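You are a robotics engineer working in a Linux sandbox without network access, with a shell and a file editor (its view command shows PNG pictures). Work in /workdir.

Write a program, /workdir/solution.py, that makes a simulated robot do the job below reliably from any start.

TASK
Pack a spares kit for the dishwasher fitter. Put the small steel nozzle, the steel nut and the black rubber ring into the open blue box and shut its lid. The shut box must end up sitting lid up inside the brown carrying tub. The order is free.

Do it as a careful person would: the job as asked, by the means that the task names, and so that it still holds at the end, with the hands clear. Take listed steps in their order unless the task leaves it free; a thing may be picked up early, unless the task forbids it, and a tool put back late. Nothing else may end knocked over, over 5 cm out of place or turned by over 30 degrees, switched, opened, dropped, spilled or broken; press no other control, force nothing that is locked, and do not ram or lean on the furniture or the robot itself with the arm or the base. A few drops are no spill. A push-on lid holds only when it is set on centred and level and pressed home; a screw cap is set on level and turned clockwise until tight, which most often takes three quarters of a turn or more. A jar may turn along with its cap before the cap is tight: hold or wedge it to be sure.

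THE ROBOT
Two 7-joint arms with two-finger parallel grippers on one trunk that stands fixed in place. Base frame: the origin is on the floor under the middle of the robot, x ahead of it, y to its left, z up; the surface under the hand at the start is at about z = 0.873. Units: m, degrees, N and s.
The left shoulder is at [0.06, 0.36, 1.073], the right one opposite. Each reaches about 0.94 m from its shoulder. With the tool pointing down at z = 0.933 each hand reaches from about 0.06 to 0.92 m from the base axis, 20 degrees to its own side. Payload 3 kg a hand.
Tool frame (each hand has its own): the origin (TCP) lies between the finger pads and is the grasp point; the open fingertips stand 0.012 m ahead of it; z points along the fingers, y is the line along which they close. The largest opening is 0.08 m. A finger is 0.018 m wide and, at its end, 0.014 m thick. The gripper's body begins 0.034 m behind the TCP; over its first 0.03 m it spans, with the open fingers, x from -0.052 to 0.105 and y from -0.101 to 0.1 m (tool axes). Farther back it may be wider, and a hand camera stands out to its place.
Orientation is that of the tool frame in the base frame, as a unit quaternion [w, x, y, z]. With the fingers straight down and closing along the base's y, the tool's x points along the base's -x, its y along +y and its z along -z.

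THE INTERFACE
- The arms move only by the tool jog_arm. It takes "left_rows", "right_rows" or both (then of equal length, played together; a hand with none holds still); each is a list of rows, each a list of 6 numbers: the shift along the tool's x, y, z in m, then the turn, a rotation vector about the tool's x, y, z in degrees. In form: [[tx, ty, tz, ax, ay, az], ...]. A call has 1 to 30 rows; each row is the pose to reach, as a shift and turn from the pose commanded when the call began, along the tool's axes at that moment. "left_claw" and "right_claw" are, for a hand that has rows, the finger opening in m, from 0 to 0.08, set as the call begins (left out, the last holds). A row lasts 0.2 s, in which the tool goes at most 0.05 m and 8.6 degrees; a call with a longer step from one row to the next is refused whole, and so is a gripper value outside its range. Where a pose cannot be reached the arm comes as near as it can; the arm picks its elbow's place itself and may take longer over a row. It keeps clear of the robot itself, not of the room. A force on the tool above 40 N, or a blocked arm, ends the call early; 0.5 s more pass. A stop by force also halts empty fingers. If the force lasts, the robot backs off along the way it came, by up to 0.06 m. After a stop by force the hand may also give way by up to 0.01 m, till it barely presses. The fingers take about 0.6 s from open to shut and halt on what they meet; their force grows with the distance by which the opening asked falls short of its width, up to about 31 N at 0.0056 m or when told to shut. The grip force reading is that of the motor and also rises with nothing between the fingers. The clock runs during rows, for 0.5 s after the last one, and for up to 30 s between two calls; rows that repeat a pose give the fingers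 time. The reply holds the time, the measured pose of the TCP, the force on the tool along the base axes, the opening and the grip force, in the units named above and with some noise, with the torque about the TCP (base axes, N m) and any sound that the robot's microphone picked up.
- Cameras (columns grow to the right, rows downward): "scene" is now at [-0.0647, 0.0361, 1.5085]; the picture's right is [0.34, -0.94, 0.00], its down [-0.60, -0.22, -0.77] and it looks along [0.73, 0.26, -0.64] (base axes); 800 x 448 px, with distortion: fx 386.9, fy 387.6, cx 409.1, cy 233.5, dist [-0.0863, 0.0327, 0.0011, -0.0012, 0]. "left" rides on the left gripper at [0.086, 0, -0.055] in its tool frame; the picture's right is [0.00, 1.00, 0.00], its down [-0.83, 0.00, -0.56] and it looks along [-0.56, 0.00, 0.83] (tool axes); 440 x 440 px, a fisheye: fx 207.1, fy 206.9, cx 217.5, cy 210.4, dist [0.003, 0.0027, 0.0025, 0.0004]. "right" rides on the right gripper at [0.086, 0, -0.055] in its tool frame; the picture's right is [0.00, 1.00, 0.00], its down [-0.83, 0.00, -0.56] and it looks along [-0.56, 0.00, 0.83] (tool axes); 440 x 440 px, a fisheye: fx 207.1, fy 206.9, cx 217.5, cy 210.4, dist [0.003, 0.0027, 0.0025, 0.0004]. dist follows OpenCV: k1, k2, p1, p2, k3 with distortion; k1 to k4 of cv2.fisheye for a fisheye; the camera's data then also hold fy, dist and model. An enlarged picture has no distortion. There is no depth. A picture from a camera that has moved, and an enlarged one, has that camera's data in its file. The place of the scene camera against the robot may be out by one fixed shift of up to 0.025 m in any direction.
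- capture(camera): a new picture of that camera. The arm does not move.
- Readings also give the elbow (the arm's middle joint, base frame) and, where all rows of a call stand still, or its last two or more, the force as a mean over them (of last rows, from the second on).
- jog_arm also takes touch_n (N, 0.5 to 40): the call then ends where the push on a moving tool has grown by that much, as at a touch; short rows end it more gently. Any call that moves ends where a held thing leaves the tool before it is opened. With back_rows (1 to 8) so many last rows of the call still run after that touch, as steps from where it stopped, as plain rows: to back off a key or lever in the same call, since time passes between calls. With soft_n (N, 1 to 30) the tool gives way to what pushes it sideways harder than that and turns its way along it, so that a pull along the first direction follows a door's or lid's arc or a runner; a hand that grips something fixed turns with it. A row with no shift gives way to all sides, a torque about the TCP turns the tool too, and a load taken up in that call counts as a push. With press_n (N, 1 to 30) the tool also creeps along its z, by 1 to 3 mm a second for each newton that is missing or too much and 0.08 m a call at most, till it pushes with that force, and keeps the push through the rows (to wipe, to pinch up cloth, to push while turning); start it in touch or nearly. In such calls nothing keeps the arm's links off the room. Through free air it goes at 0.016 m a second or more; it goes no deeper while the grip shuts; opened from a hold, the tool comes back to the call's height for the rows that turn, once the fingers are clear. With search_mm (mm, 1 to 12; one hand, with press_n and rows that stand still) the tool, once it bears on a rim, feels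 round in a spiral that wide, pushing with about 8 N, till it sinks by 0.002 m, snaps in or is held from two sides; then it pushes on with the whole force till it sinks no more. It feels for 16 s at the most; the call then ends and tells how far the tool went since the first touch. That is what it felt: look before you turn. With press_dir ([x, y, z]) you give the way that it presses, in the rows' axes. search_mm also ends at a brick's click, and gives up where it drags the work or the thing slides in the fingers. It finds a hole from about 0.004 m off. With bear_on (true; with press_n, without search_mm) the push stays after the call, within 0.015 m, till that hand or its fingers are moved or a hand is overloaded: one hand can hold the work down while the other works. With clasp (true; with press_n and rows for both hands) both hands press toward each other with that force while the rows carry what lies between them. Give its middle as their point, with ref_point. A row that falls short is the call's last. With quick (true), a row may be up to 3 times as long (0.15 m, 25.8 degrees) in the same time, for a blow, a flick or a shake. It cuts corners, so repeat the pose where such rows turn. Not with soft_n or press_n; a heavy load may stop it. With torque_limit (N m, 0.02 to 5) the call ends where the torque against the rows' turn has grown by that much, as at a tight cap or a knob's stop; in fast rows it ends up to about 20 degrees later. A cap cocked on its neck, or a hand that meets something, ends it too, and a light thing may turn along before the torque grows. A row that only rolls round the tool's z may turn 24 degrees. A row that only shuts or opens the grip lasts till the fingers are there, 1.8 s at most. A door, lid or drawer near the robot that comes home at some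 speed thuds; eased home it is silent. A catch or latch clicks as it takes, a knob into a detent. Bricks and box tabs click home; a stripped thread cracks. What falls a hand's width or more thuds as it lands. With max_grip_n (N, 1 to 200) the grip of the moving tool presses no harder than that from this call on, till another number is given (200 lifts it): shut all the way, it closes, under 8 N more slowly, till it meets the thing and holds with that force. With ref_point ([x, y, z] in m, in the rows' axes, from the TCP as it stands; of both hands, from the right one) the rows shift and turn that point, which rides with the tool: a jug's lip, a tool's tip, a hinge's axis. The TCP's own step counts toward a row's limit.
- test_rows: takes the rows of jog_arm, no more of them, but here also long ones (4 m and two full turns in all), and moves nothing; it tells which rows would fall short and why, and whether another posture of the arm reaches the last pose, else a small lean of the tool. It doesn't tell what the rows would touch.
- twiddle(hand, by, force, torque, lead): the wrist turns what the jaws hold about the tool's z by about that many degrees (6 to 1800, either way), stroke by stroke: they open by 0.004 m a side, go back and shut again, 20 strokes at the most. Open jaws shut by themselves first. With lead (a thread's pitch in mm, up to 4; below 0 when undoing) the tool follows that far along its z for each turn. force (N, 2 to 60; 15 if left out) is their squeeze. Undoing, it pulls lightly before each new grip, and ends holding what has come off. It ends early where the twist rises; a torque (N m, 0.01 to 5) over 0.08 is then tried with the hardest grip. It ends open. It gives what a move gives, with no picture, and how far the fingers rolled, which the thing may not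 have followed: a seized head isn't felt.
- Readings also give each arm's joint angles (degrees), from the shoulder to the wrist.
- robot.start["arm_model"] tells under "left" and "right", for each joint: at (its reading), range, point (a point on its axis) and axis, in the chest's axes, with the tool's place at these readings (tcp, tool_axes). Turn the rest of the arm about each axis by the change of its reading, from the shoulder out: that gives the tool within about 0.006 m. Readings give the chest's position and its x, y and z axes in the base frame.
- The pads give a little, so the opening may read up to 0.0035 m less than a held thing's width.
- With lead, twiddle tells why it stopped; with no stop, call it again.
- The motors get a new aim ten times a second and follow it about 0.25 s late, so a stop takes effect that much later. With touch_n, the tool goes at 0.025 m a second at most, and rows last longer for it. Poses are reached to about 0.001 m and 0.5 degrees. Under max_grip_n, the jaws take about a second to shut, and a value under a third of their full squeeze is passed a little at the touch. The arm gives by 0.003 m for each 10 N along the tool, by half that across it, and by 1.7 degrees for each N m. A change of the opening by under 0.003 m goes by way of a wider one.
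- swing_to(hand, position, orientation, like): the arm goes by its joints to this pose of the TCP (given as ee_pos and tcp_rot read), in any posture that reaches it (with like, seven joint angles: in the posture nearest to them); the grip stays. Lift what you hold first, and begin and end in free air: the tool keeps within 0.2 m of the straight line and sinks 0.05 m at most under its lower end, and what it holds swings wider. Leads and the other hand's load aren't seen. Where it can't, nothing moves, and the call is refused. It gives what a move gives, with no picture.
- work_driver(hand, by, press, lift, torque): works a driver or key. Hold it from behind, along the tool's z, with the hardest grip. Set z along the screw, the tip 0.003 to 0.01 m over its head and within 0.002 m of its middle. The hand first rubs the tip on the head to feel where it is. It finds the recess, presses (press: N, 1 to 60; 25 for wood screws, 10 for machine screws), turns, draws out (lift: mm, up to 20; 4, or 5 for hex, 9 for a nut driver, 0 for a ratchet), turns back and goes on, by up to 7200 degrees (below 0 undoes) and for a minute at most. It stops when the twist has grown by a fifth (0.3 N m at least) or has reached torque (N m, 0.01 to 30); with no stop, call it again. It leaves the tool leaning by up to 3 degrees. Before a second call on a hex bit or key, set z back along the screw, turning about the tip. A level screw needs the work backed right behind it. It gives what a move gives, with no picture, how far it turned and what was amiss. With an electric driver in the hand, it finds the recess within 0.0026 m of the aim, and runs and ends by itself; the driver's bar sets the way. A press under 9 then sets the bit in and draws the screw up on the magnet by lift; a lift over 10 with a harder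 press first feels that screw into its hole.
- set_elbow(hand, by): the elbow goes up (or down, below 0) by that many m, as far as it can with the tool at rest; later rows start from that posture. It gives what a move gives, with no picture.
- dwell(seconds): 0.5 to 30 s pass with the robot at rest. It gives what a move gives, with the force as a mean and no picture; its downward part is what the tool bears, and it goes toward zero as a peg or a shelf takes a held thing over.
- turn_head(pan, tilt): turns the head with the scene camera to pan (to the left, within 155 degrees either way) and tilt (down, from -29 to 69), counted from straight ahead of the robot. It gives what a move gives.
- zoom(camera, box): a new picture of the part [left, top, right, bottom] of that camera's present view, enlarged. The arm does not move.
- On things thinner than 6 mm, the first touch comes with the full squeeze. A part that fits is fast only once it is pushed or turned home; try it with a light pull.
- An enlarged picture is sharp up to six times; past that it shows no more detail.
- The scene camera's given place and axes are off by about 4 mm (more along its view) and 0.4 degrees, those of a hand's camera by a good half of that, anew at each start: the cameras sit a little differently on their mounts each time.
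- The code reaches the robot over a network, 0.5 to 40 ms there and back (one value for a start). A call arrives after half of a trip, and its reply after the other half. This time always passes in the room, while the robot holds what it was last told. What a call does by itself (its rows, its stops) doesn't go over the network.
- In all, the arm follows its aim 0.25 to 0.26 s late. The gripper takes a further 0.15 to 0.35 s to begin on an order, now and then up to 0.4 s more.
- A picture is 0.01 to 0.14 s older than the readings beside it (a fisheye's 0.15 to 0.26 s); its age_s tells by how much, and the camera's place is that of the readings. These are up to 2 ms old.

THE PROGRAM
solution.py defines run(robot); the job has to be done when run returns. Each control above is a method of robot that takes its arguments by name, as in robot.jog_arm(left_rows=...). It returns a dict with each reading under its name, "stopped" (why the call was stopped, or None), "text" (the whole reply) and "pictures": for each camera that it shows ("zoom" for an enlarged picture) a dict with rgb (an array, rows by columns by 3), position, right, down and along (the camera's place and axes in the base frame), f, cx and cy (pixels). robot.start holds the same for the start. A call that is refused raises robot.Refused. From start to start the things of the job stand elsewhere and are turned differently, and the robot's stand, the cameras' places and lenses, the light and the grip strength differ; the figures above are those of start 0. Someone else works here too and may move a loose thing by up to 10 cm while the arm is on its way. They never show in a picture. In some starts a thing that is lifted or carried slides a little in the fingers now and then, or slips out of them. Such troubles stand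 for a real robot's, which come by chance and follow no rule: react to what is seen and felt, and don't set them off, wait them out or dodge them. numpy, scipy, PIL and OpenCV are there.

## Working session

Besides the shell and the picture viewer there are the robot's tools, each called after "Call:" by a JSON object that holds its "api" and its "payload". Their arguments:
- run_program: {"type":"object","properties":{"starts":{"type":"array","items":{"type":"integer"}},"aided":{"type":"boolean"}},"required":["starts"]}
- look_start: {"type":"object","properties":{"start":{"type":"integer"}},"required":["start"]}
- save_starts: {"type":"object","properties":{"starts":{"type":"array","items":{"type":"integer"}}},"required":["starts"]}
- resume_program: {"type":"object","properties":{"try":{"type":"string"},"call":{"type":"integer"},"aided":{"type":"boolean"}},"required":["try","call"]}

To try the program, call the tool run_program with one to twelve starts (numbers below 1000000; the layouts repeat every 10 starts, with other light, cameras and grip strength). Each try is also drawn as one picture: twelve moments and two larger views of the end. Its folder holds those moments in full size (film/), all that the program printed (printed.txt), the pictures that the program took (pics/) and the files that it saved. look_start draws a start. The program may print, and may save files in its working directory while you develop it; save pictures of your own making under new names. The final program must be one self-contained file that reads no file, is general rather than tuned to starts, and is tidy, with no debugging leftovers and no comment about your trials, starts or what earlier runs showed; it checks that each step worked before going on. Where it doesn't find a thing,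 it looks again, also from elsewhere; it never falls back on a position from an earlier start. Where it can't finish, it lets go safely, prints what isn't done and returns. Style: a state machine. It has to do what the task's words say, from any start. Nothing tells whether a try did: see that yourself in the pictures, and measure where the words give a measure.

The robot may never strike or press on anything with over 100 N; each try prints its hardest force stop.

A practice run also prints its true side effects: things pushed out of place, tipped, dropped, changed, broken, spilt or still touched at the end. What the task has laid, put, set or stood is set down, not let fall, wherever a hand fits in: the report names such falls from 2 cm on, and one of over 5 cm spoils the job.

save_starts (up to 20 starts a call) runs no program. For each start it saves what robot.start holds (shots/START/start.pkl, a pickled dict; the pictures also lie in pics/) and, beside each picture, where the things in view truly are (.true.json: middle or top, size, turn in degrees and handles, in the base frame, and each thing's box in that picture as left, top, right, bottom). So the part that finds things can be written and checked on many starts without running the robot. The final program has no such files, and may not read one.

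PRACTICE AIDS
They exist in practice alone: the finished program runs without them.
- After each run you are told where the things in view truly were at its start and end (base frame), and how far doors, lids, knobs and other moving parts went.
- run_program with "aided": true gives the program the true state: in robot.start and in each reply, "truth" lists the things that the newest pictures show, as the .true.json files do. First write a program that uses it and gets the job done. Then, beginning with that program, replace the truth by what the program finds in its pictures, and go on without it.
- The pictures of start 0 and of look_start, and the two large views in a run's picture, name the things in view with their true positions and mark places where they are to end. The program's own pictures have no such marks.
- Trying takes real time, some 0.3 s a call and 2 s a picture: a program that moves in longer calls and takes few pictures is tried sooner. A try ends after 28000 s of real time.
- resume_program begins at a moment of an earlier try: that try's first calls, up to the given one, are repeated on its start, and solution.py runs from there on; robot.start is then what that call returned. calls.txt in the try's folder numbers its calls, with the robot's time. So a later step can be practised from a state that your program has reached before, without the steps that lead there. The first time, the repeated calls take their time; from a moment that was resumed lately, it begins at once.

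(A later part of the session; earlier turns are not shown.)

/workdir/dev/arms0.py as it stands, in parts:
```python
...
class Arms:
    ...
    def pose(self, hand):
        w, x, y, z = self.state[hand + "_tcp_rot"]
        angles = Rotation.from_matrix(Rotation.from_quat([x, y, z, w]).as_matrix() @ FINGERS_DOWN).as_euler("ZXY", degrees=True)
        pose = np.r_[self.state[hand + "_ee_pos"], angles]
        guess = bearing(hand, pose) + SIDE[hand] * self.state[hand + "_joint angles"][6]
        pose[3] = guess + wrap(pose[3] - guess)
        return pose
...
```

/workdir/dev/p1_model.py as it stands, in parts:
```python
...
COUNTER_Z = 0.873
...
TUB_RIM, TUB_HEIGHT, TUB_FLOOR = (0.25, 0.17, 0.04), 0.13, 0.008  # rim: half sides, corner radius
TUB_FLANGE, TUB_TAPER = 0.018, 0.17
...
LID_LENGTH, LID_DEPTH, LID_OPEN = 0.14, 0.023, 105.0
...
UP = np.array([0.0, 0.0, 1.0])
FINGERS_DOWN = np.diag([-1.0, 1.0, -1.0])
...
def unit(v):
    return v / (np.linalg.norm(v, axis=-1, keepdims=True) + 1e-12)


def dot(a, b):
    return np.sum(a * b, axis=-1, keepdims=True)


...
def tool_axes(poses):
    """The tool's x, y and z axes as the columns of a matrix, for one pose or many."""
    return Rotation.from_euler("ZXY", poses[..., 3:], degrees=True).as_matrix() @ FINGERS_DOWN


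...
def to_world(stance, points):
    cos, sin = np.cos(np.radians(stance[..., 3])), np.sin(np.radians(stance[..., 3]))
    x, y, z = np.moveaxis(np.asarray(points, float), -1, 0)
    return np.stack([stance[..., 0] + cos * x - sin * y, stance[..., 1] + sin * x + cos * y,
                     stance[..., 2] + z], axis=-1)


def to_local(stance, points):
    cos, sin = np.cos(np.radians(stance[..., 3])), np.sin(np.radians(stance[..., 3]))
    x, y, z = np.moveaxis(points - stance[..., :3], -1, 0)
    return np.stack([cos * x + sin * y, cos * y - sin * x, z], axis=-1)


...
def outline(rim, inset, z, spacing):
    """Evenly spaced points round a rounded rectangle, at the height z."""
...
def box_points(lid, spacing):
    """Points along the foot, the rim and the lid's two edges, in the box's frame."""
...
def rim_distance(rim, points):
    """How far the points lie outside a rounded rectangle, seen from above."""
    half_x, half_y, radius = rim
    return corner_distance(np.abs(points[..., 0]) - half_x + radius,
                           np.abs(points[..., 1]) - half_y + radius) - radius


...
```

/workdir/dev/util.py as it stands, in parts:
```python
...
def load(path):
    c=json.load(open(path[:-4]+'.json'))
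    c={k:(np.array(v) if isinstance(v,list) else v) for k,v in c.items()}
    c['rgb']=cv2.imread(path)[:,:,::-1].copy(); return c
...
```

```bash
cd /workdir; cat > dev/data.py <<'E'
import pickle, numpy as np, cv2
def shots(run):
    """(index, call name, hand, picture, state, truth so far, truth in this picture)"""
    L=pickle.load(open(f'/workdir/runs/{run}/log.pkl','rb')); st={}; T={}; out=[]
    for i,(n,k,r) in enumerate(L):
        st.update(r)
        for t in r.get('truth',[]): T[t['name']]=t
        if i and n in ('capture','zoom') and k['camera']!='scene':
            out.append((i,n,k['camera'],next(iter(r['pictures'].values())),dict(st),dict(T),{t['name'] for t in r.get('truth',[])}))
    return out
def mont(ims,cols,name,W=None):
    if W: ims=[cv2.resize(i,(W,int(W*i.shape[0]/i.shape[1])),interpolation=cv2.INTER_AREA) for i in ims]
    ims=[np.dstack([i]*3) if i.ndim==2 else i for i in ims]
    while len(ims)%cols: ims.append(0*ims[0])
    cv2.imwrite('/workdir/pics/'+name, np.ascontiguousarray(np.vstack([np.hstack(ims[i:i+cols]) for i in range(0,len(ims),cols)])[:,:,::-1]))
E
cd dev; python3 - <<'E'
from data import *
ims=[]
for s in range(20,30):
    S=shots(f'017_start{s}')
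    caps=[x for x in S if x[1]=='capture']
    ims+= [caps[1][3]['rgb'][:350], caps[3][3]['rgb'][:350]]
    if s==20: print({k:v for k,v in caps[1][3].items() if k!='rgb'}); print({k:v for k,v in S[2][3].items() if k!='rgb'})
mont(ims,5,'m.png',380)
E
```

```text
{'position': array([0.5134, 0.0778, 1.293 ]), 'right': array([-6.e-04,  1.e+00,  5.e-04]), 'down': array([8.271e-01, 3.000e-04, 5.621e-01]), 'along': array([ 5.621e-01,  7.000e-04, -8.271e-01]), 'f': 207.1, 'cx': 217.5, 'cy': 210.4, 'fy': 206.9, 'dist': array([0.003 , 0.0027, 0.0025, 0.0004]), 'model': 'fisheye', 'age_s': 0.196}
{'position': array([0.5134, 0.0779, 1.293 ]), 'right': array([-6.e-04,  1.e+00,  4.e-04]), 'down': array([8.271e-01, 3.000e-04, 5.621e-01]), 'along': array([ 5.621e-01,  7.000e-04, -8.271e-01]), 'f': 200.0, 'cx': 428.8, 'cy': 428.8, 'age_s': 0.203}
```

View /workdir/pics/m.png

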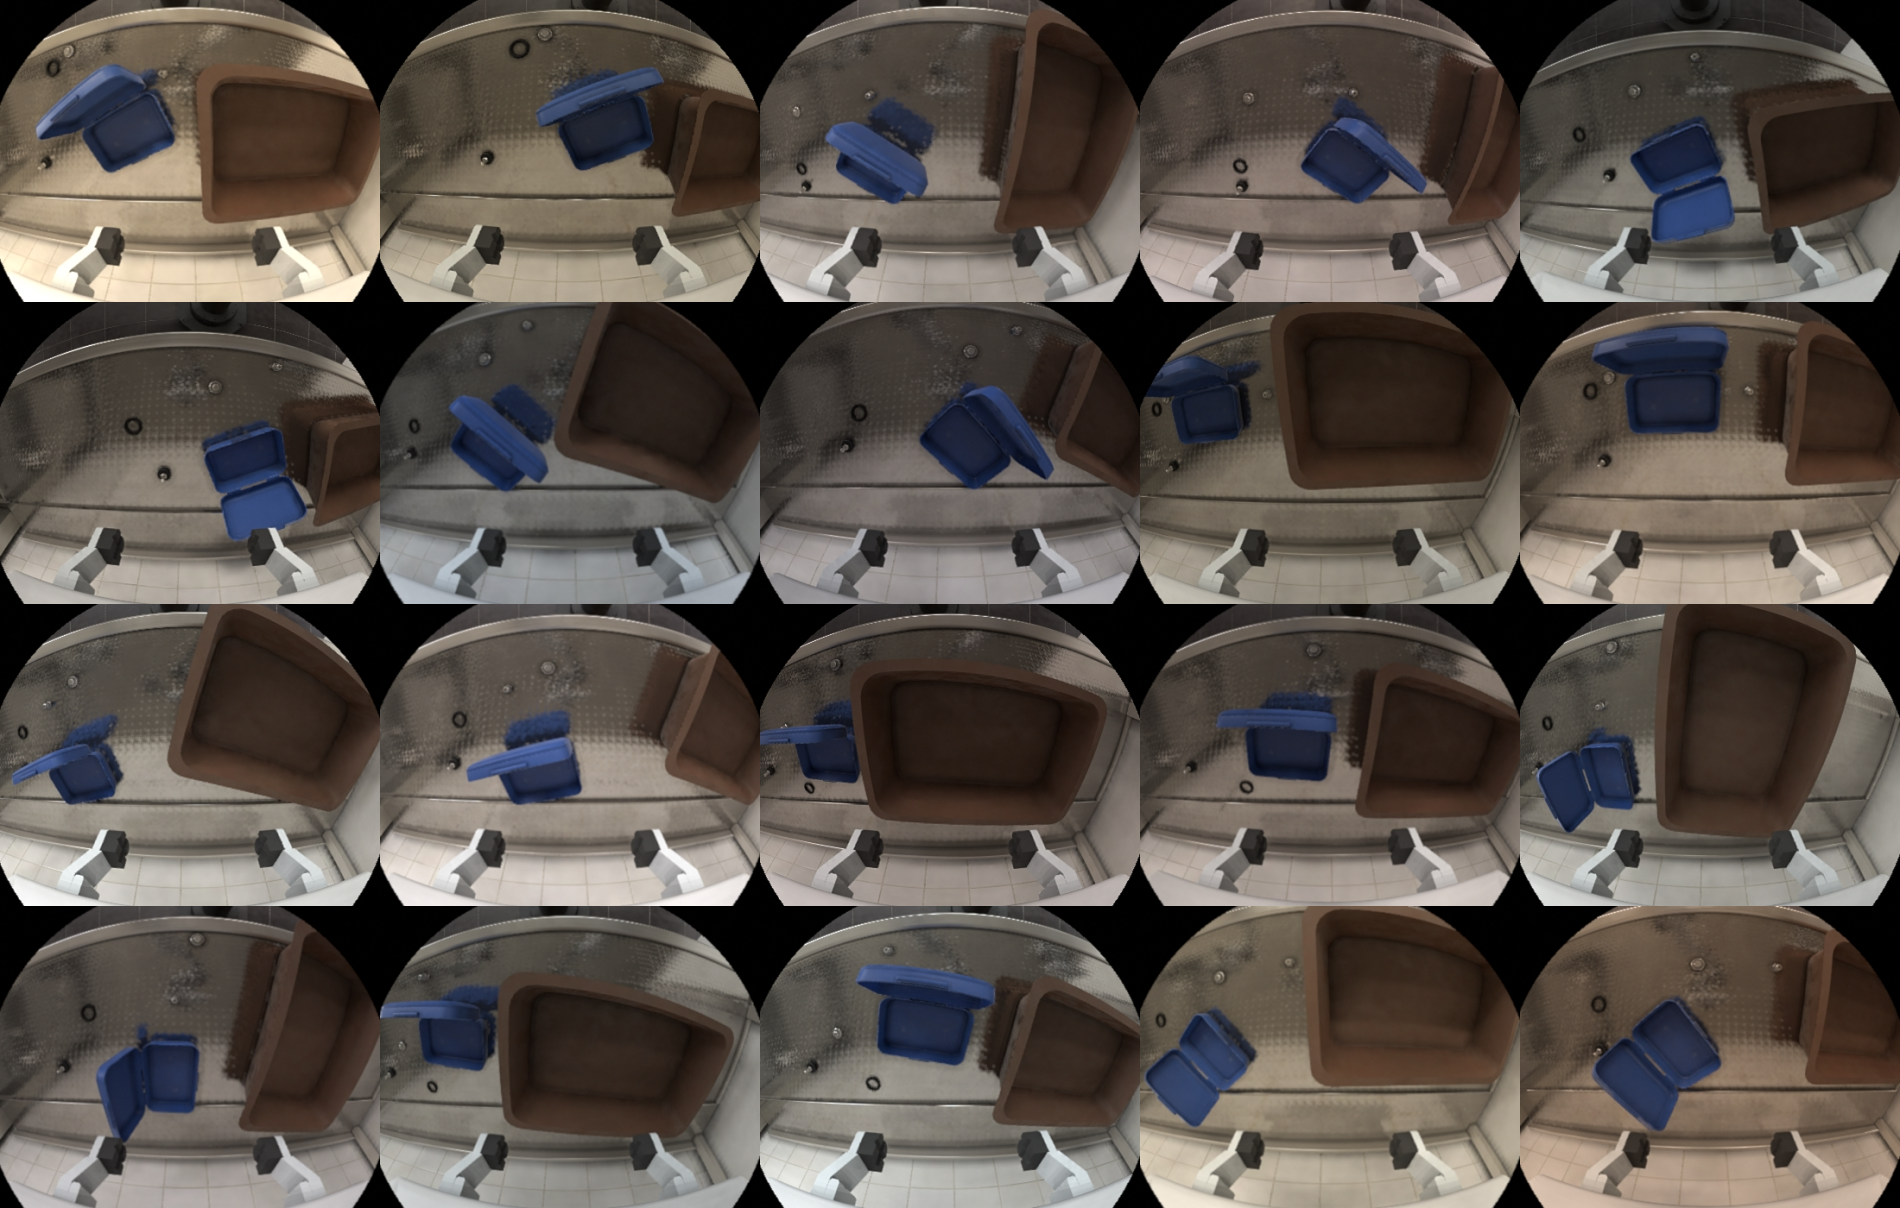

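```bash
cd /workdir/dev; python3 - <<'E'
from data import *
ims=[]
for s in range(20,30):
    S=shots(f'017_start{s}')
    caps=[x for x in S if x[1]=='capture']
    for c in (caps[1],):
        im=c[3]['rgb'].astype(np.float32)
        w=np.median(im[365:410,150:290].reshape(-1,3),0)
        b=cv2.GaussianBlur(im/w,(0,0),1)+0.02
        L=np.log(b)
        rb=L[...,0]-L[...,2]; rg=L[...,0]-L[...,1]
        tiles=[x for x in S if x[1]=='zoom'][:4]
        print(s,w, 'counter rb,rg',np.median(rb[200:240,100:200]).round(2),np.median(rg[200:240,100:200]).round(2),'tub',np.median(rb[110:200,290:350]).round(2),np.median(rg[110:200,290:350]).round(2), [t[3]['f'] for t in tiles])
        f=lambda a,lo,hi: cv2.applyColorMap(np.clip((a-lo)/(hi-lo)*255,0,255).astype(np.uint8),cv2.COLORMAP_TURBO)[:350,:,::-1]
        ims+=[f(rg,-0.1,0.5),f(-rb,-0.2,1.2)]
mont(ims,5,'m.png',380)
E
```

```text
20 [254. 240. 214.] counter rb,rg 0.11 0.05 tub 0.49 0.27 [200.0, 477.9, 203.4, 468.0]
21 [191. 185. 181.] counter rb,rg -0.63 -0.21 tub 0.49 0.27 [200.0, 477.9, 203.4, 468.0]
22 [158. 159. 156.] counter rb,rg -0.23 -0.05 tub 0.52 0.29 [200.0, 477.9, 203.4, 468.0]
23 [137. 142. 148.] counter rb,rg 0.1 0.04 tub 0.5 0.28 [200.0, 477.9, 203.4, 468.0]
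24 [166.  161.5 151. ] counter rb,rg 0.13 0.05 tub 0.55 0.3 [200.0, 477.9, 203.4, 468.0]
25 [205. 205. 202.] counter rb,rg 0.09 0.04 tub 0.46 0.26 [200.0, 477.9, 203.4, 468.0]
26 [156. 149. 146.] counter rb,rg 0.54 0.32 tub 0.55 0.31 [200.0, 477.9, 203.4, 468.0]
27 [184. 185. 182.] counter rb,rg 0.11 0.05 tub 0.5 0.28 [200.0, 477.9, 203.4, 468.0]
28 [166. 168. 167.] counter rb,rg 0.42 0.24 tub 0.47 0.27 [200.0, 477.9, 203.4, 468.0]
29 [221. 213. 196.] counter rb,rg 0.12 0.05 tub 0.47 0.27 [200.0, 477.9, 203.4, 468.0]
```

View /workdir/pics/m.png

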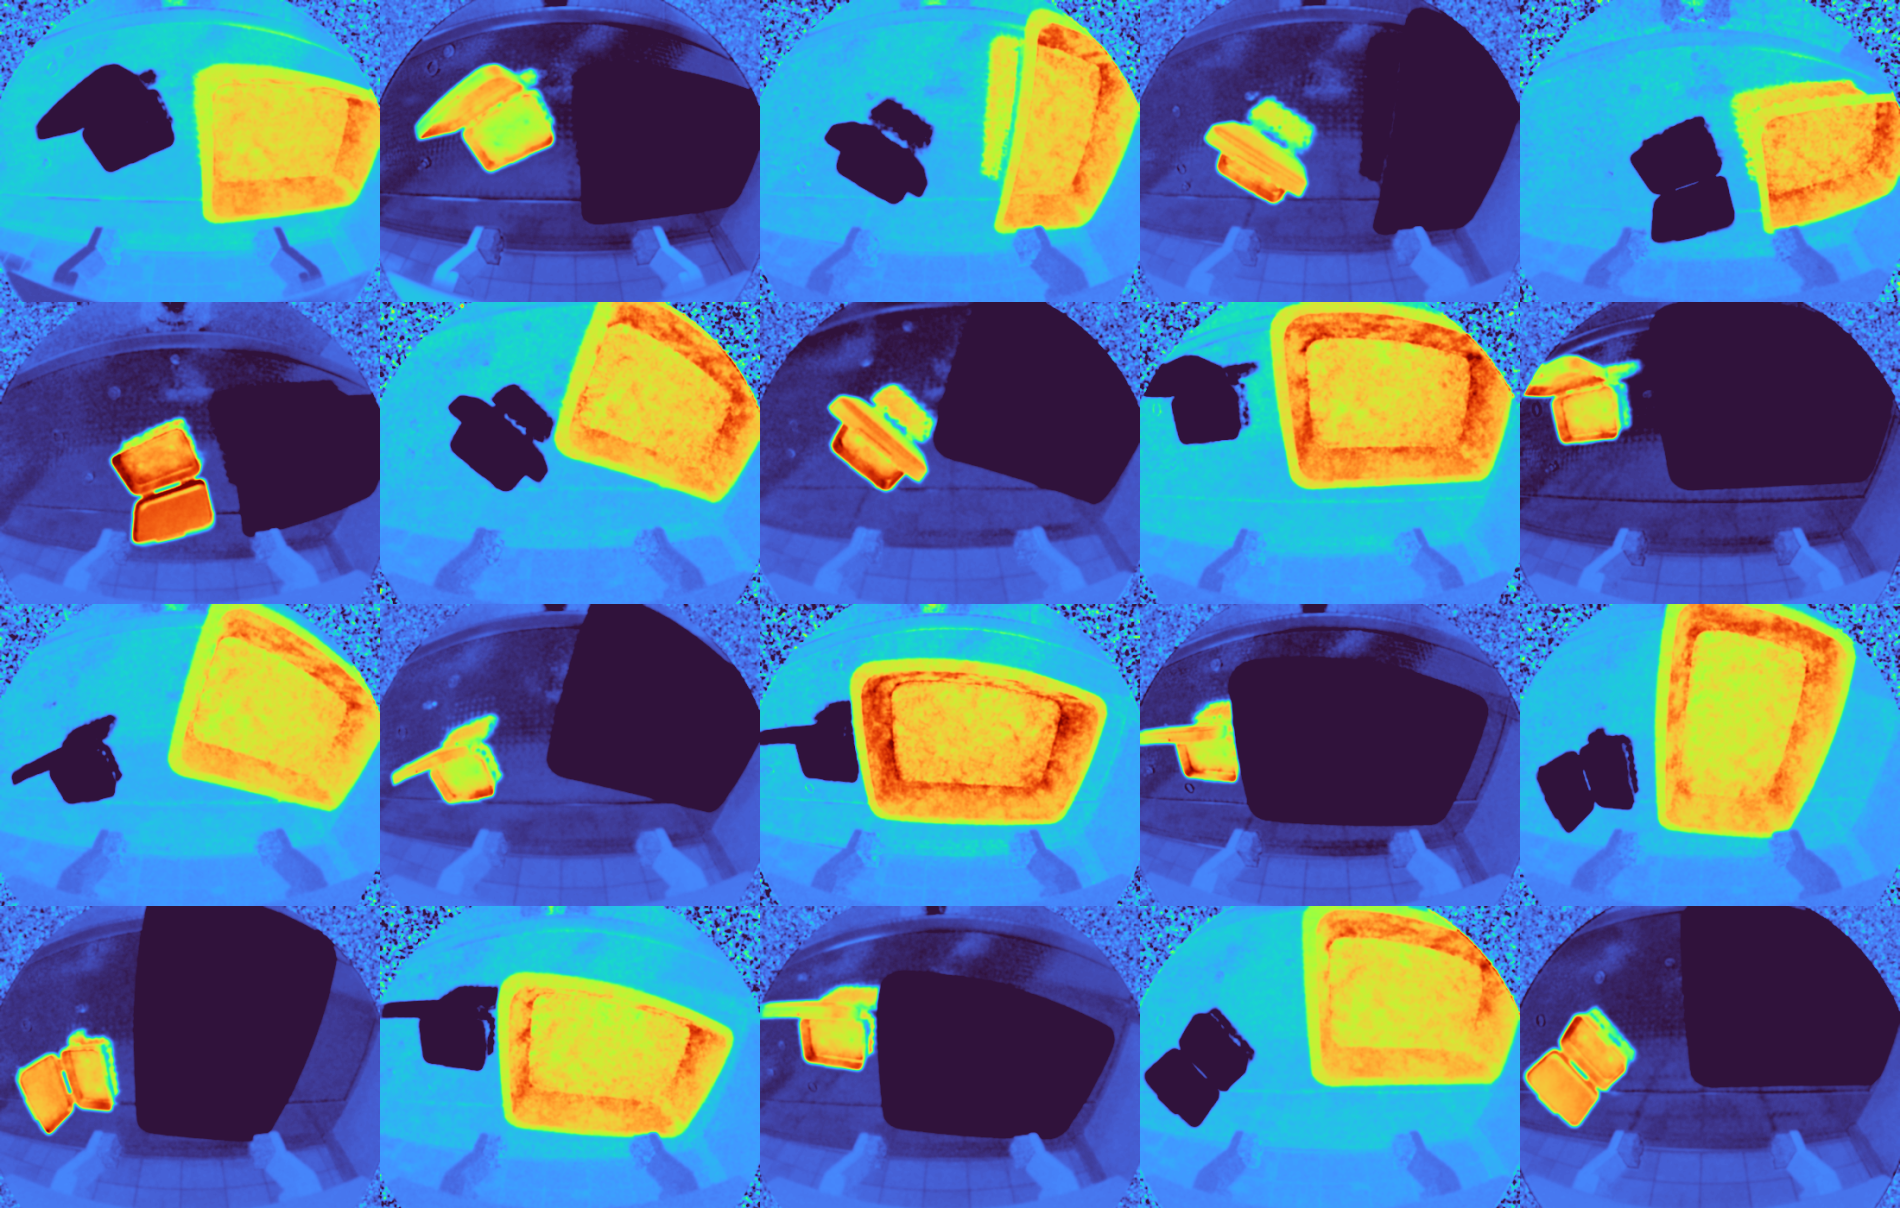

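```bash
cd /workdir/dev; cat > p3_see.py <<'E'
# ---------------------------------------------------------------------------------------------
# Seeing the box and the tub
# ---------------------------------------------------------------------------------------------

FIELD_OF_VIEW = np.radians(57)  # from a hand camera's axis
BODY_EDGE = np.radians(66)  # from the fingers' direction; beyond it the gripper's body is in the way


def ramp(values, low, high):
    return np.clip((values - low) / (high - low), 0, 1)


class View:
    """A picture of a hand camera, with the colours taken against the gripper's white body."""

    def __init__(self, picture, pose, opening, white=None):
        self.picture, self.eye = picture, np.array(picture["position"])
        self.axes = np.array([picture["right"], picture["down"], picture["along"]]).T
        self.lens = picture["dist"] if picture.get("model") == "fisheye" else None
        self.focal = np.array([picture["f"], picture.get("fy", picture["f"])])
        self.centre = np.array([picture["cx"], picture["cy"]])
        rgb = picture["rgb"].astype(np.float32)
        self.shape = rgb.shape[:2]
        rays = self.rays(np.moveaxis(np.indices(self.shape)[::-1], 0, -1))
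        x, _, z = np.moveaxis(rays @ tool_axes(pose), -1, 0)
        lean, off_axis = np.arctan2(-x, z), np.arccos(np.clip(rays @ self.axes[:, 2], -1, 1))
        if white is None:
            white = np.median(rgb[(lean > BODY_EDGE + 0.2) & (off_axis < FIELD_OF_VIEW)], axis=0)
        self.white = white
        self.usable = (off_axis < FIELD_OF_VIEW) & (lean < BODY_EDGE)
        for side in (1, -1):
            finger = np.array(list(product((-0.011, 0.011), (-0.002, 0.017), (0.013, -0.01)))
                              + list(product((-0.013, 0.013), (0.004, 0.03), (-0.02, -0.036))))
            finger = (finger + [0, opening / 2, 0]) * [1, side, 1]
            self.usable &= self.silhouette([pose[:3] + finger @ tool_axes(pose).T]) == 0
        self.grey = (rgb / white).mean(axis=2).astype(np.float32)
        red, green, blue = np.moveaxis(np.log(cv2.GaussianBlur(rgb, (0, 0), 0.8) / white + 0.02), -1, 0)
        self.blue = (ramp(blue - red, 0.15, 0.45) * self.usable).astype(np.float32)
        self.brown = (ramp(red - green, 0.13, 0.21) * self.usable).astype(np.float32)

    def bent(self, angle):
        """How the fisheye stretches an angle from its axis."""
        return 1 + sum(k * np.minimum(angle, 1.2) ** (2 * n + 2) for n, k in enumerate(self.lens))

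    def pixels(self, points):
        local = (points - self.eye) @ self.axes
        flat, depth = local[..., :2], local[..., 2:]
        if self.lens is None:
            return self.centre + self.focal * flat / np.maximum(depth, 1e-3)
        angle = np.arctan2(np.linalg.norm(flat, axis=-1, keepdims=True), depth)
        return self.centre + self.focal * unit(flat) * angle * self.bent(angle)

    def rays(self, pixels):
        flat = (pixels - self.centre) / self.focal
        radius = np.linalg.norm(flat, axis=-1, keepdims=True)
        angle = np.arctan(radius) if self.lens is None else radius / self.bent(radius)
        return np.concatenate([unit(flat) * np.sin(angle), np.cos(angle)], axis=-1) @ self.axes.T

    def place(self, pixels, z):
        """Where the pixels' rays meet the level z."""
        rays = self.rays(pixels)
        return self.eye + rays * (z - self.eye[2]) / np.minimum(rays[..., 2:], -1e-3)

    def silhouette(self, solids, onto=None):
        """A mask of the pixels that convex solids cover, each given by points of its hull."""
        mask = np.zeros(self.shape, np.uint8) if onto is None else onto
        for points in solids:
            rays = unit(points - self.eye)
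            middle = unit(rays.mean(axis=0))
            across = unit(np.cross(middle, self.axes[:, 0]))
            flat = rays @ np.array([across, np.cross(middle, across)]).T / (1 + rays @ middle)[:, None]
            flat /= np.maximum(1 - dot(flat, flat), 0.01)
            hull = points[cv2.convexHull(flat.astype(np.float32), returnPoints=False)[:, 0]]
            edge = np.linspace(hull, np.roll(hull, -1, axis=0), 6, endpoint=False, axis=1)
            corners = np.clip(self.pixels(edge.reshape(-1, 3)), -2000, 2000)
            cv2.fillPoly(mask, [np.round(16 * corners).astype(np.int32)], 1, shift=4)
        return mask


def box_solids(stance, lid):
    return [to_world(stance, points) for points in box_points(lid, 0.012)]


def tub_solids(stance):
    foot = outline(TUB_RIM, TUB_FLANGE + TUB_TAPER * TUB_HEIGHT, 0, 0.03)
    return [to_world(stance, np.vstack([foot, outline(TUB_RIM, 0, TUB_HEIGHT, 0.02)]))]


def misfit(evidence, solids, mirrored):
    """The pixels that the solids get wrong, as a share of those that they should cover. The
    steel counter mirrors what stands on it, so the colour may also show in the mirror image."""
    mirror = [points * [1, 1, -1] + 2 * COUNTER_Z * UP for points in solids] if mirrored else []
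    wrong = total = 0.0
    for view, coloured, plain, amount in evidence:
        mask = view.silhouette(solids)
        wrong += cv2.mean(plain, mask)[0] * cv2.countNonZero(mask)
        view.silhouette(mirror, onto=mask)
        wrong += amount - cv2.mean(coloured, mask)[0] * cv2.countNonZero(mask)
        total += amount
    return wrong / (total + 1)


def descend(cost, guess, steps, tries):
    """The least cost near the guess, and where it is."""
    guess, steps = np.array(guess, float), np.array(steps, float)
    found = optimize.minimize(lambda x: cost(guess + x * steps), 0 * guess, method="Nelder-Mead",
                              options={"initial_simplex": np.eye(len(guess) + 1, len(guess), -1),
                                       "maxfev": tries, "xatol": 0.01, "fatol": 1e-4})
    return found.fun, guess + found.x * steps


def best_fit(cost, guesses):
    """The best of the fits of x, y and yaw from several guesses."""
    _, best = min((descend(cost, guess, [0.04, 0.04, 15], 50) for guess in guesses),
                  key=lambda fit: fit[0])
    return descend(cost, best, [0.008, 0.008, 3], 100)


def middle_of(views, maps, z):
    """Roughly where the coloured thing is, or None if the pictures hardly show the colour."""
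    places = np.vstack([view.place(np.argwhere(colour > 0.9)[:, ::-1], z)
                        for view, colour in zip(views, maps)])
    return np.median(places, axis=0) if len(places) > 500 else None


def find_tub(views, guess=None):
    """The tub's misfit and stance."""
    evidence = [(view, view.brown, (view.usable - view.brown) * (1 - view.blue), view.brown.sum())
                for view in views]
    middle = middle_of(views, [view.brown for view in views], COUNTER_Z + TUB_HEIGHT / 2)
    if middle is None:
        return 1.0, None
    guesses = [[*middle[:2], yaw] for yaw in range(0, 180, 45)] if guess is None else [guess[[0, 1, 3]]]
    cost, best = best_fit(lambda p: misfit(evidence, tub_solids(np.insert(p, 2, COUNTER_Z)), True), guesses)
    return cost, np.insert(best, 2, COUNTER_Z)


def find_box(views, tub, guess=None, lids=(LID_OPEN,), z=None):
    middle = middle_of(views, [view.blue for view in views], COUNTER_Z + 0.07)
    if middle is None:
        return 1.0, None, None
    inside = rim_distance(TUB_RIM, to_local(tub, middle if guess is None else guess[:3])) < 0
    evidence = []
    for view in views:
        floor = view.silhouette([to_world(tub, outline(TUB_RIM, TUB_FLANGE, TUB_HEIGHT, 0.02))]) * inside
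        if view.eye[2] < COUNTER_Z + TUB_HEIGHT + 0.01:
            floor = inside
        evidence.append((view, view.blue, ((view.usable - view.blue) * (1 - view.brown * (1 - floor))).astype(np.float32), view.blue.sum()))
    guesses = [[*middle[:2], yaw] for yaw in range(0, 360, 45)] if guess is None else [guess[[0, 1, 3]]]
    z = z or COUNTER_Z + 0.005 * inside
    fits = []
    for lid in lids:
        shape = box_points(lid, 0.012)
        cost, best = best_fit(lambda p: misfit(evidence, [to_world(np.insert(p, 2, z), s) for s in shape], not inside), guesses)
        fits.append((cost, np.insert(best, 2, z), lid))
    return min(fits, key=lambda fit: fit[0])
E
cat > t_see0.py <<'E'
import sys,time
exec(open('/workdir/dev/p1_model.py').read()); exec(open('/workdir/dev/p3_see.py').read())
from data import *
def pose_of(st,hand):
    w,x,y,z=st[hand+'_tcp_rot']
    return np.r_[st[hand+'_ee_pos'],Rotation.from_matrix(Rotation.from_quat([x,y,z,w]).as_matrix()@FINGERS_DOWN).as_euler('ZXY',degrees=True)]
def view_of(x,white=None): return View(x[3],pose_of(x[4],x[2]),x[4][x[2]+'_grip_width'],white)
def stance_of(T,n): return np.array([*T[n]['centre'][:2],T[n]['foot_top_z'][0],T[n]['yaw']])
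def err(a,b,per=360): return f"{(a[0]-b[0])*1000:5.1f} {(a[1]-b[1])*1000:5.1f} {(a[3]-b[3]+per/2)%per-per/2:5.1f}"
E
cat > t_see1.py <<'E'
exec(open('/workdir/dev/t_see0.py').read())
for s in range(int(sys.argv[1]),int(sys.argv[2])):
    S=shots(f'017_start{s}'); caps=[x for x in S if x[1]=='capture']; T=caps[5][5]
    t=time.time(); V=[view_of(x) for x in caps[:4]]; t1=time.time()
    c,tub=find_tub(V); t2=time.time()
    c2,box,lid=find_box(V,tub); t3=time.time()
    print(s,f'tub {c:.3f}',err(tub,stance_of(T,'clearing tub'),180),f'| box {c2:.3f}',err(box,stance_of(T,'lunch box')),f'| {t1-t:.1f} {t2-t1:.1f} {t3-t2:.1f}s')
E
export OMP_NUM_THREADS=1; python3 t_see1.py 20 25 & python3 t_see1.py 25 30; wait
```

```text
25 tub 0.022  -2.8   4.0  -0.7 | box 0.036  -6.7  -0.3  -0.4 | 0.5 3.5 7.3s
26 tub 0.023   0.2  -2.5   0.5 | box 0.043  -5.3  -4.7  -1.3 | 0.3 3.8 11.0s
27 tub 0.020  -7.1   1.2   0.8 | box 0.043  -2.6  -0.3  -0.2 | 0.3 3.6 9.3s
28 tub 0.042   2.5   0.4  -0.2 | box 0.040  -6.2   4.0   0.8 | 0.4 3.7 9.5s
29 tub 0.018  -6.0  -0.1   0.4 | box 0.042  -0.4   0.5  -0.4 | 0.3 3.9 8.6s
20 tub 0.023  -3.1   0.5   0.3 | box 0.035  -6.0   0.5  -0.2 | 0.5 3.7 7.3s
21 tub 0.022  -3.0  -2.8   0.1 | box 0.025  -3.2  -5.9  -0.3 | 0.3 3.7 10.1s
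22 tub 0.036   1.7   5.1  -0.2 | box 0.044   0.2  -1.6   0.5 | 0.4 3.9 8.7s
23 tub 0.016  -4.4   1.8   0.0 | box 0.025  -6.1   0.5  -0.0 | 0.4 3.1 8.3s
24 tub 0.015  -4.9   2.5  -0.1 | box 0.032  -6.1  -6.0  -0.3 | 0.5 5.7 9.8s
```

```bash
cd /workdir/dev; cat > t_see2.py <<'E'
exec(open('/workdir/dev/t_see0.py').read())
ims=[]
for s,idx in ((20,(1,3)),(23,(1,3)),(25,(2,3)),(24,(3,))):
    S=shots(f'017_start{s}'); caps=[x for x in S if x[1]=='capture']
    for i in list(idx)+[6]:
        x=caps[i]; T=x[5]; v=view_of(x)
        sol=box_solids(stance_of(T,'lunch box'),105)
        m=v.silhouette(sol); mm=v.silhouette([p*[1,1,-1]+2*COUNTER_Z*UP for p in sol])
        im=np.dstack([m*255*(1-v.blue)*v.usable, (1-m)*mm*60+~v.usable*40+ m*v.blue*np.clip(v.grey*600,0,255)*0.7, v.blue*255*(1-m)]).astype(np.uint8)
        ys,xs=np.nonzero(m|mm); c=(int(xs.mean()),int(ys.mean())); r=90 if i<6 else 220
        if i==6: c=(220,220)
        ims.append(cv2.resize(cv2.getRectSubPix(im,(2*r,2*r),c),(440,440),interpolation=cv2.INTER_NEAREST))
mont(ims,4,'m.png')
E
python3 t_see2.py
```

```text
(no output)
```

View /workdir/pics/m.png

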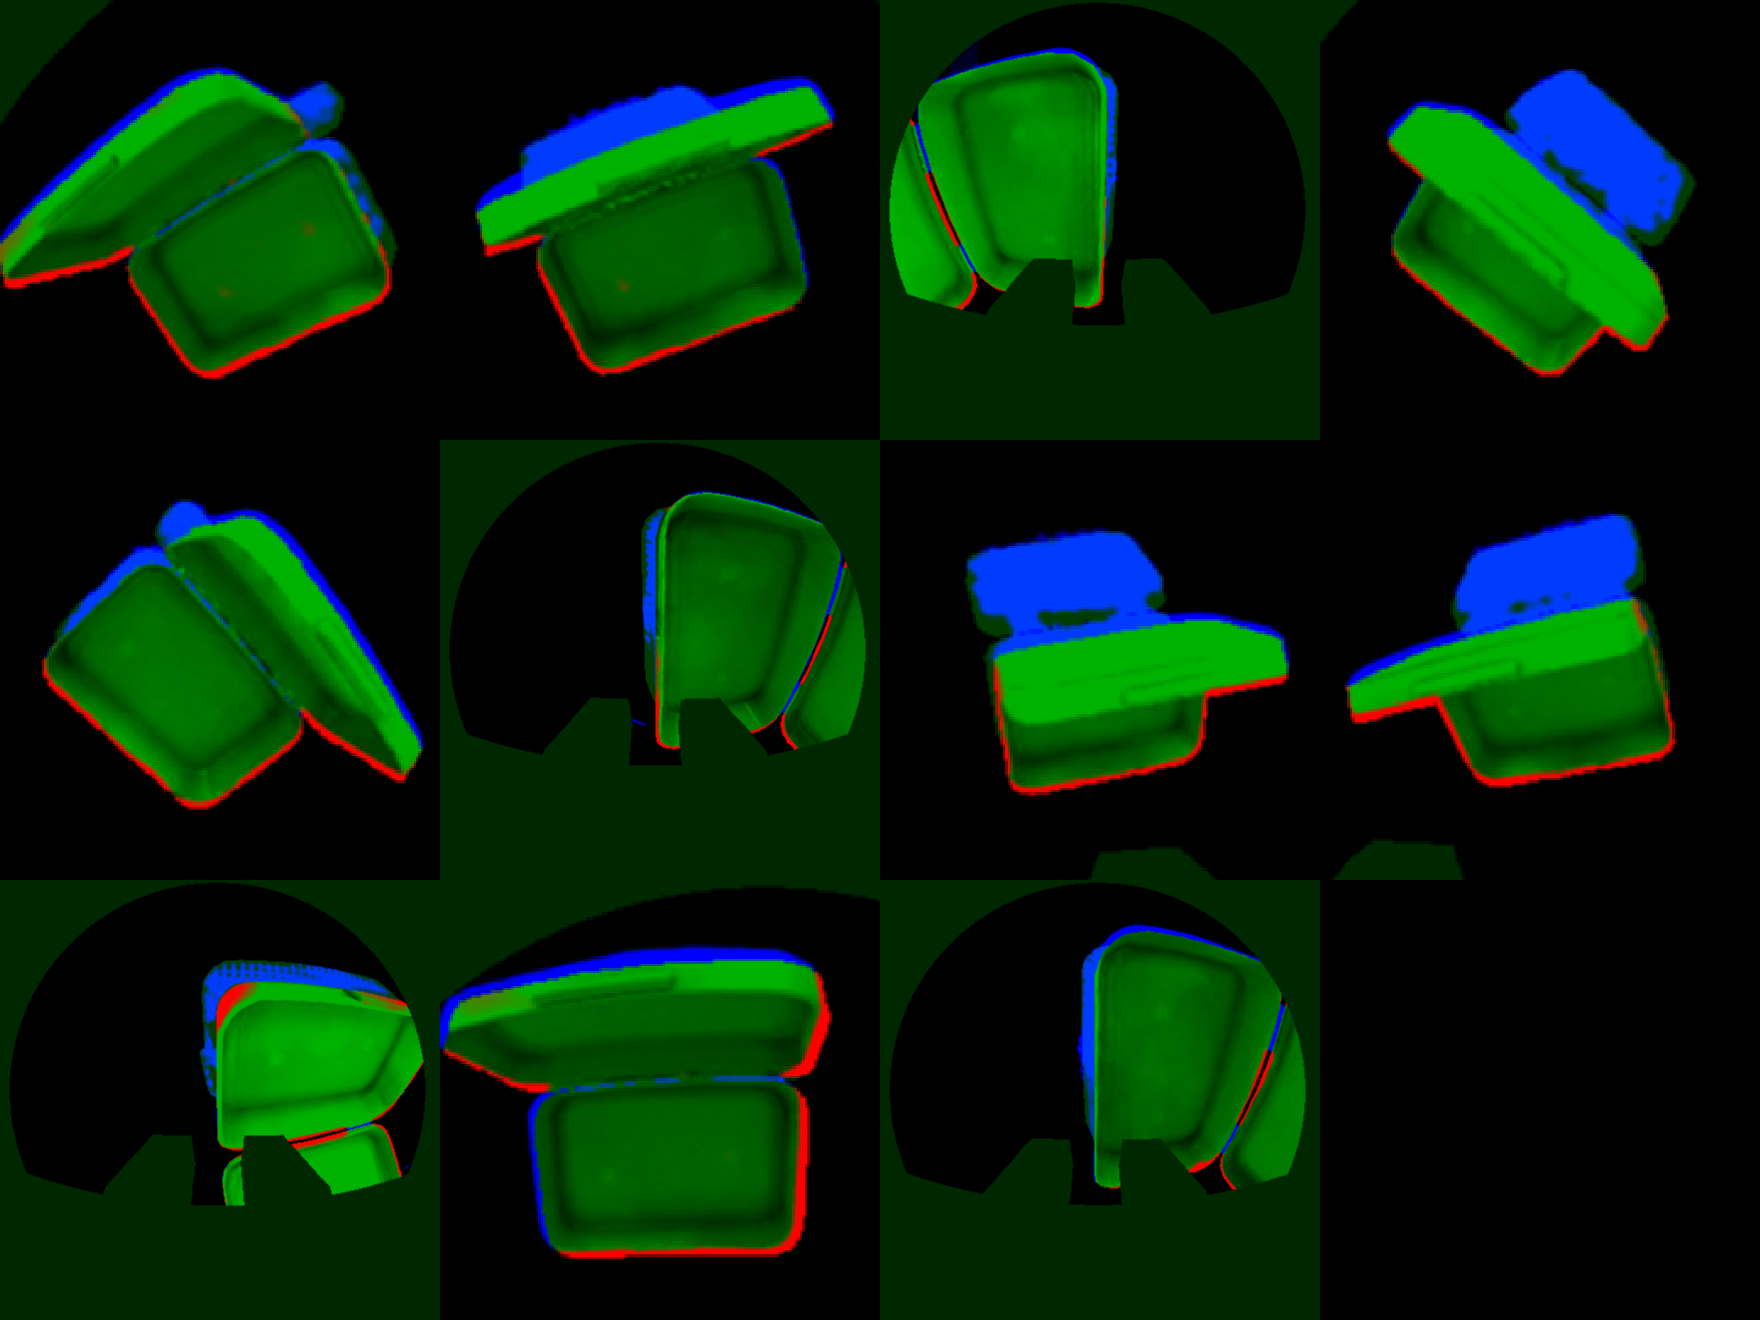

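```bash
cd /workdir/dev; cat > t_see3.py <<'E'
exec(open('/workdir/dev/t_see0.py').read())
for s in range(int(sys.argv[1]),int(sys.argv[2])):
    S=shots(f'017_start{s}'); caps=[x for x in S if x[1]=='capture']; out=[]
    for i in range(1,7):
        x=caps[i]; T=caps[max(i,5)][5]; v=view_of(x); c0=v.centre.copy()
        sol=box_solids(stance_of(T,'lunch box'),105); tub=tub_solids(stance_of(T,'clearing tub'))
        eb=[(v,v.blue,((v.usable-v.blue)*(1-v.brown)).astype(np.float32),v.blue.sum())]
        et=[(v,v.brown,((v.usable-v.brown)*(1-v.blue)).astype(np.float32),v.brown.sum())]
        def cost(p):
            v.centre=c0+p; return misfit(eb,sol,True)
        c,p=descend(cost,[0,0],[2,2],60)
        out.append(f"{x[2][0]} {p[0]:4.1f} {p[1]:4.1f}")
    print(s,c0,v.focal,' | '.join(out))
E
export OMP_NUM_THREADS=1; python3 t_see3.py 20 25 & python3 t_see3.py 25 30; wait
```

```text
25 [217.5 210.4] [207.1 206.9] l  0.6 -2.8 | r  0.6 -2.9 | r -0.7 -3.5 | r -0.9 -2.3 | r  0.3  0.4 | r -0.3 -0.6
26 [217.5 210.4] [207.1 206.9] l -0.7 -2.4 | r -1.8 -2.3 | r -1.0 -2.5 | r -0.0 -2.6 | r -0.4  0.9 | r -3.1  2.3
27 [217.5 210.4] [207.1 206.9] l -0.5 -2.5 | r  0.0  0.2 | r -0.6 -0.2 | r -0.5 -0.6 | r  1.7 -1.6 | r  1.1 -0.4
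28 [217.5 210.4] [207.1 206.9] l -1.7 -1.3 | r  3.2 -3.4 | r  1.8 -4.4 | r  2.2 -2.3 | r  1.3 -1.0 | r  4.9 -4.8
29 [217.5 210.4] [207.1 206.9] l -0.5 -1.4 | r -0.3 -0.8 | r  1.5 -1.0 | r  0.1 -0.9 | r -0.2  0.2 | r  0.1 -0.3
20 [217.5 210.4] [207.1 206.9] l -1.1 -3.1 | r  1.7 -1.6 | r  0.2 -3.3 | r  0.5 -2.7 | r -0.0 -1.5 | l -2.0 -2.7
21 [217.5 210.4] [207.1 206.9] l -2.9 -1.7 | r -0.9 -0.7 | r -1.6 -0.6 | r -2.1 -0.3 | r -1.4  0.4 | r -1.5  0.8
22 [217.5 210.4] [207.1 206.9] l  1.3 -1.0 | r -0.6 -0.5 | r -1.5 -0.5 | r -0.9 -0.1 | r -0.8 -1.2 | r  0.0  0.0
23 [217.5 210.4] [207.1 206.9] l -0.2 -2.3 | r  0.6 -3.0 | r  0.9 -3.0 | r  0.8 -3.3 | r  0.6  0.4 | r  2.7 -1.4
24 [217.5 210.4] [207.1 206.9] l -0.1 -1.4 | r -2.3 -3.3 | r -3.3 -3.4 | r -2.9 -3.9 | r -1.3 -0.5 | r  0.2 -3.5
```

```bash
cd /workdir/dev; sed -i 's/self.centre = np.array(\[picture\["cx"\], picture\["cy"\]\])/self.centre = np.array([picture["cx"], picture["cy"]]) - 0.5/' p3_see.py; cat > t_see4.py <<'E'
exec(open('/workdir/dev/t_see0.py').read())
name=sys.argv[1]
rows=[]
for s in range(20,30):
    S=shots(f'017_start{s}'); T=[x for x in S if x[1]=='capture'][5][5]; P=np.array(T[name]['centre']); row=[]; white=None
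    for x in S:
        if x[1]=='capture': cap=x; continue
        if name not in x[6] or np.linalg.norm(np.array(x[5][name]['centre'])-P)>0.01: continue
        v=view_of(x,np.array([200.,200,200])); uv=v.pixels(P)
        if uv.min()<15 or uv.max()>425: continue
        g=(np.arange(160)-79.5)*0.0005
        G=P+np.stack([g[:,None]+0*g,g+0*g[:,None],0*g[:,None]+0*g],-1); m=v.pixels(G).astype(np.float32)
        im=cv2.remap(x[3]['rgb'],m[...,0],m[...,1],cv2.INTER_CUBIC); im=np.clip(im*(130/np.median(im[im>0])),0,255).astype(np.uint8)
        cv2.putText(im,f"{s} {1000/np.sqrt(abs(np.linalg.det(np.array([v.pixels(P+[.001,0,0])-uv,v.pixels(P+[0,.001,0])-uv]))))/1000:.2f}",(2,12),0,0.4,(255,0,0),1)
        row.append(im)
    row=(row[:9]+row[9:][-1:]); rows+=row+[0*row[0]]*(10-len(row))
mont(rows,10,'m.png')
E
python3 t_see4.py "rinse nozzle"
```

```text
(no output)
```

View /workdir/pics/m.png

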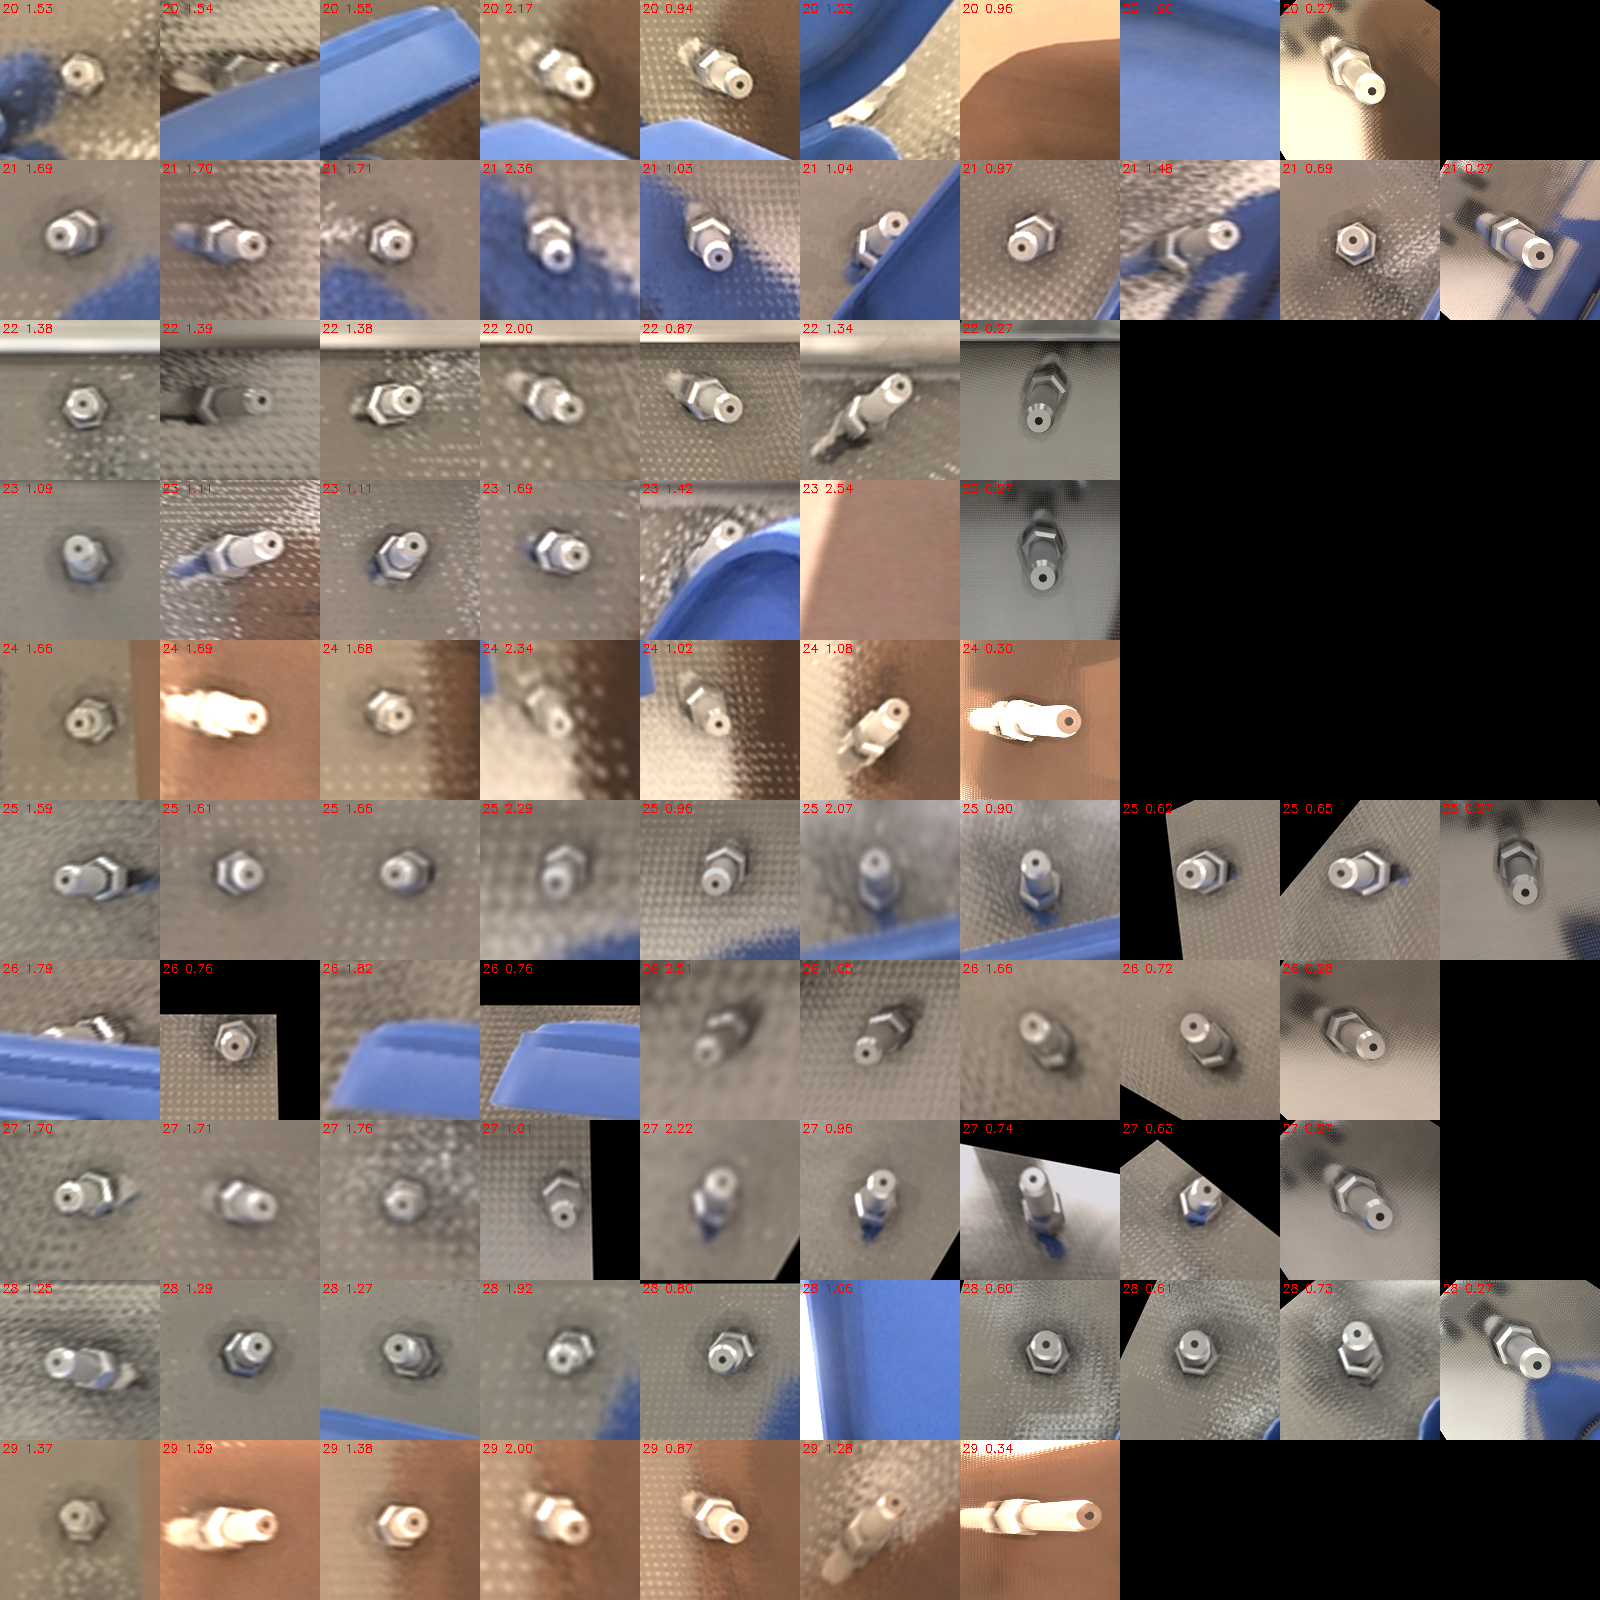

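```bash
cd /workdir/dev; python3 t_see4.py "wash arm nut"; cp ../pics/m.png ../pics/m1.png; python3 t_see4.py "drain seal"; cp ../pics/m.png ../pics/m2.png;  python3 t_see4.py "levelling foot"; python3 - <<'E'
import cv2,numpy as np
a,b,c=[cv2.imread(f'/workdir/pics/{n}.png') for n in ('m1','m2','m')]
cv2.imwrite('/workdir/pics/m.png',np.hstack([cv2.resize(a,None,fx=.7,fy=.7,interpolation=cv2.INTER_AREA),np.vstack([cv2.resize(x,None,fx=.35,fy=.35,interpolation=cv2.INTER_AREA) for x in (b,c)])]))
E
```

```text
(no output)
```

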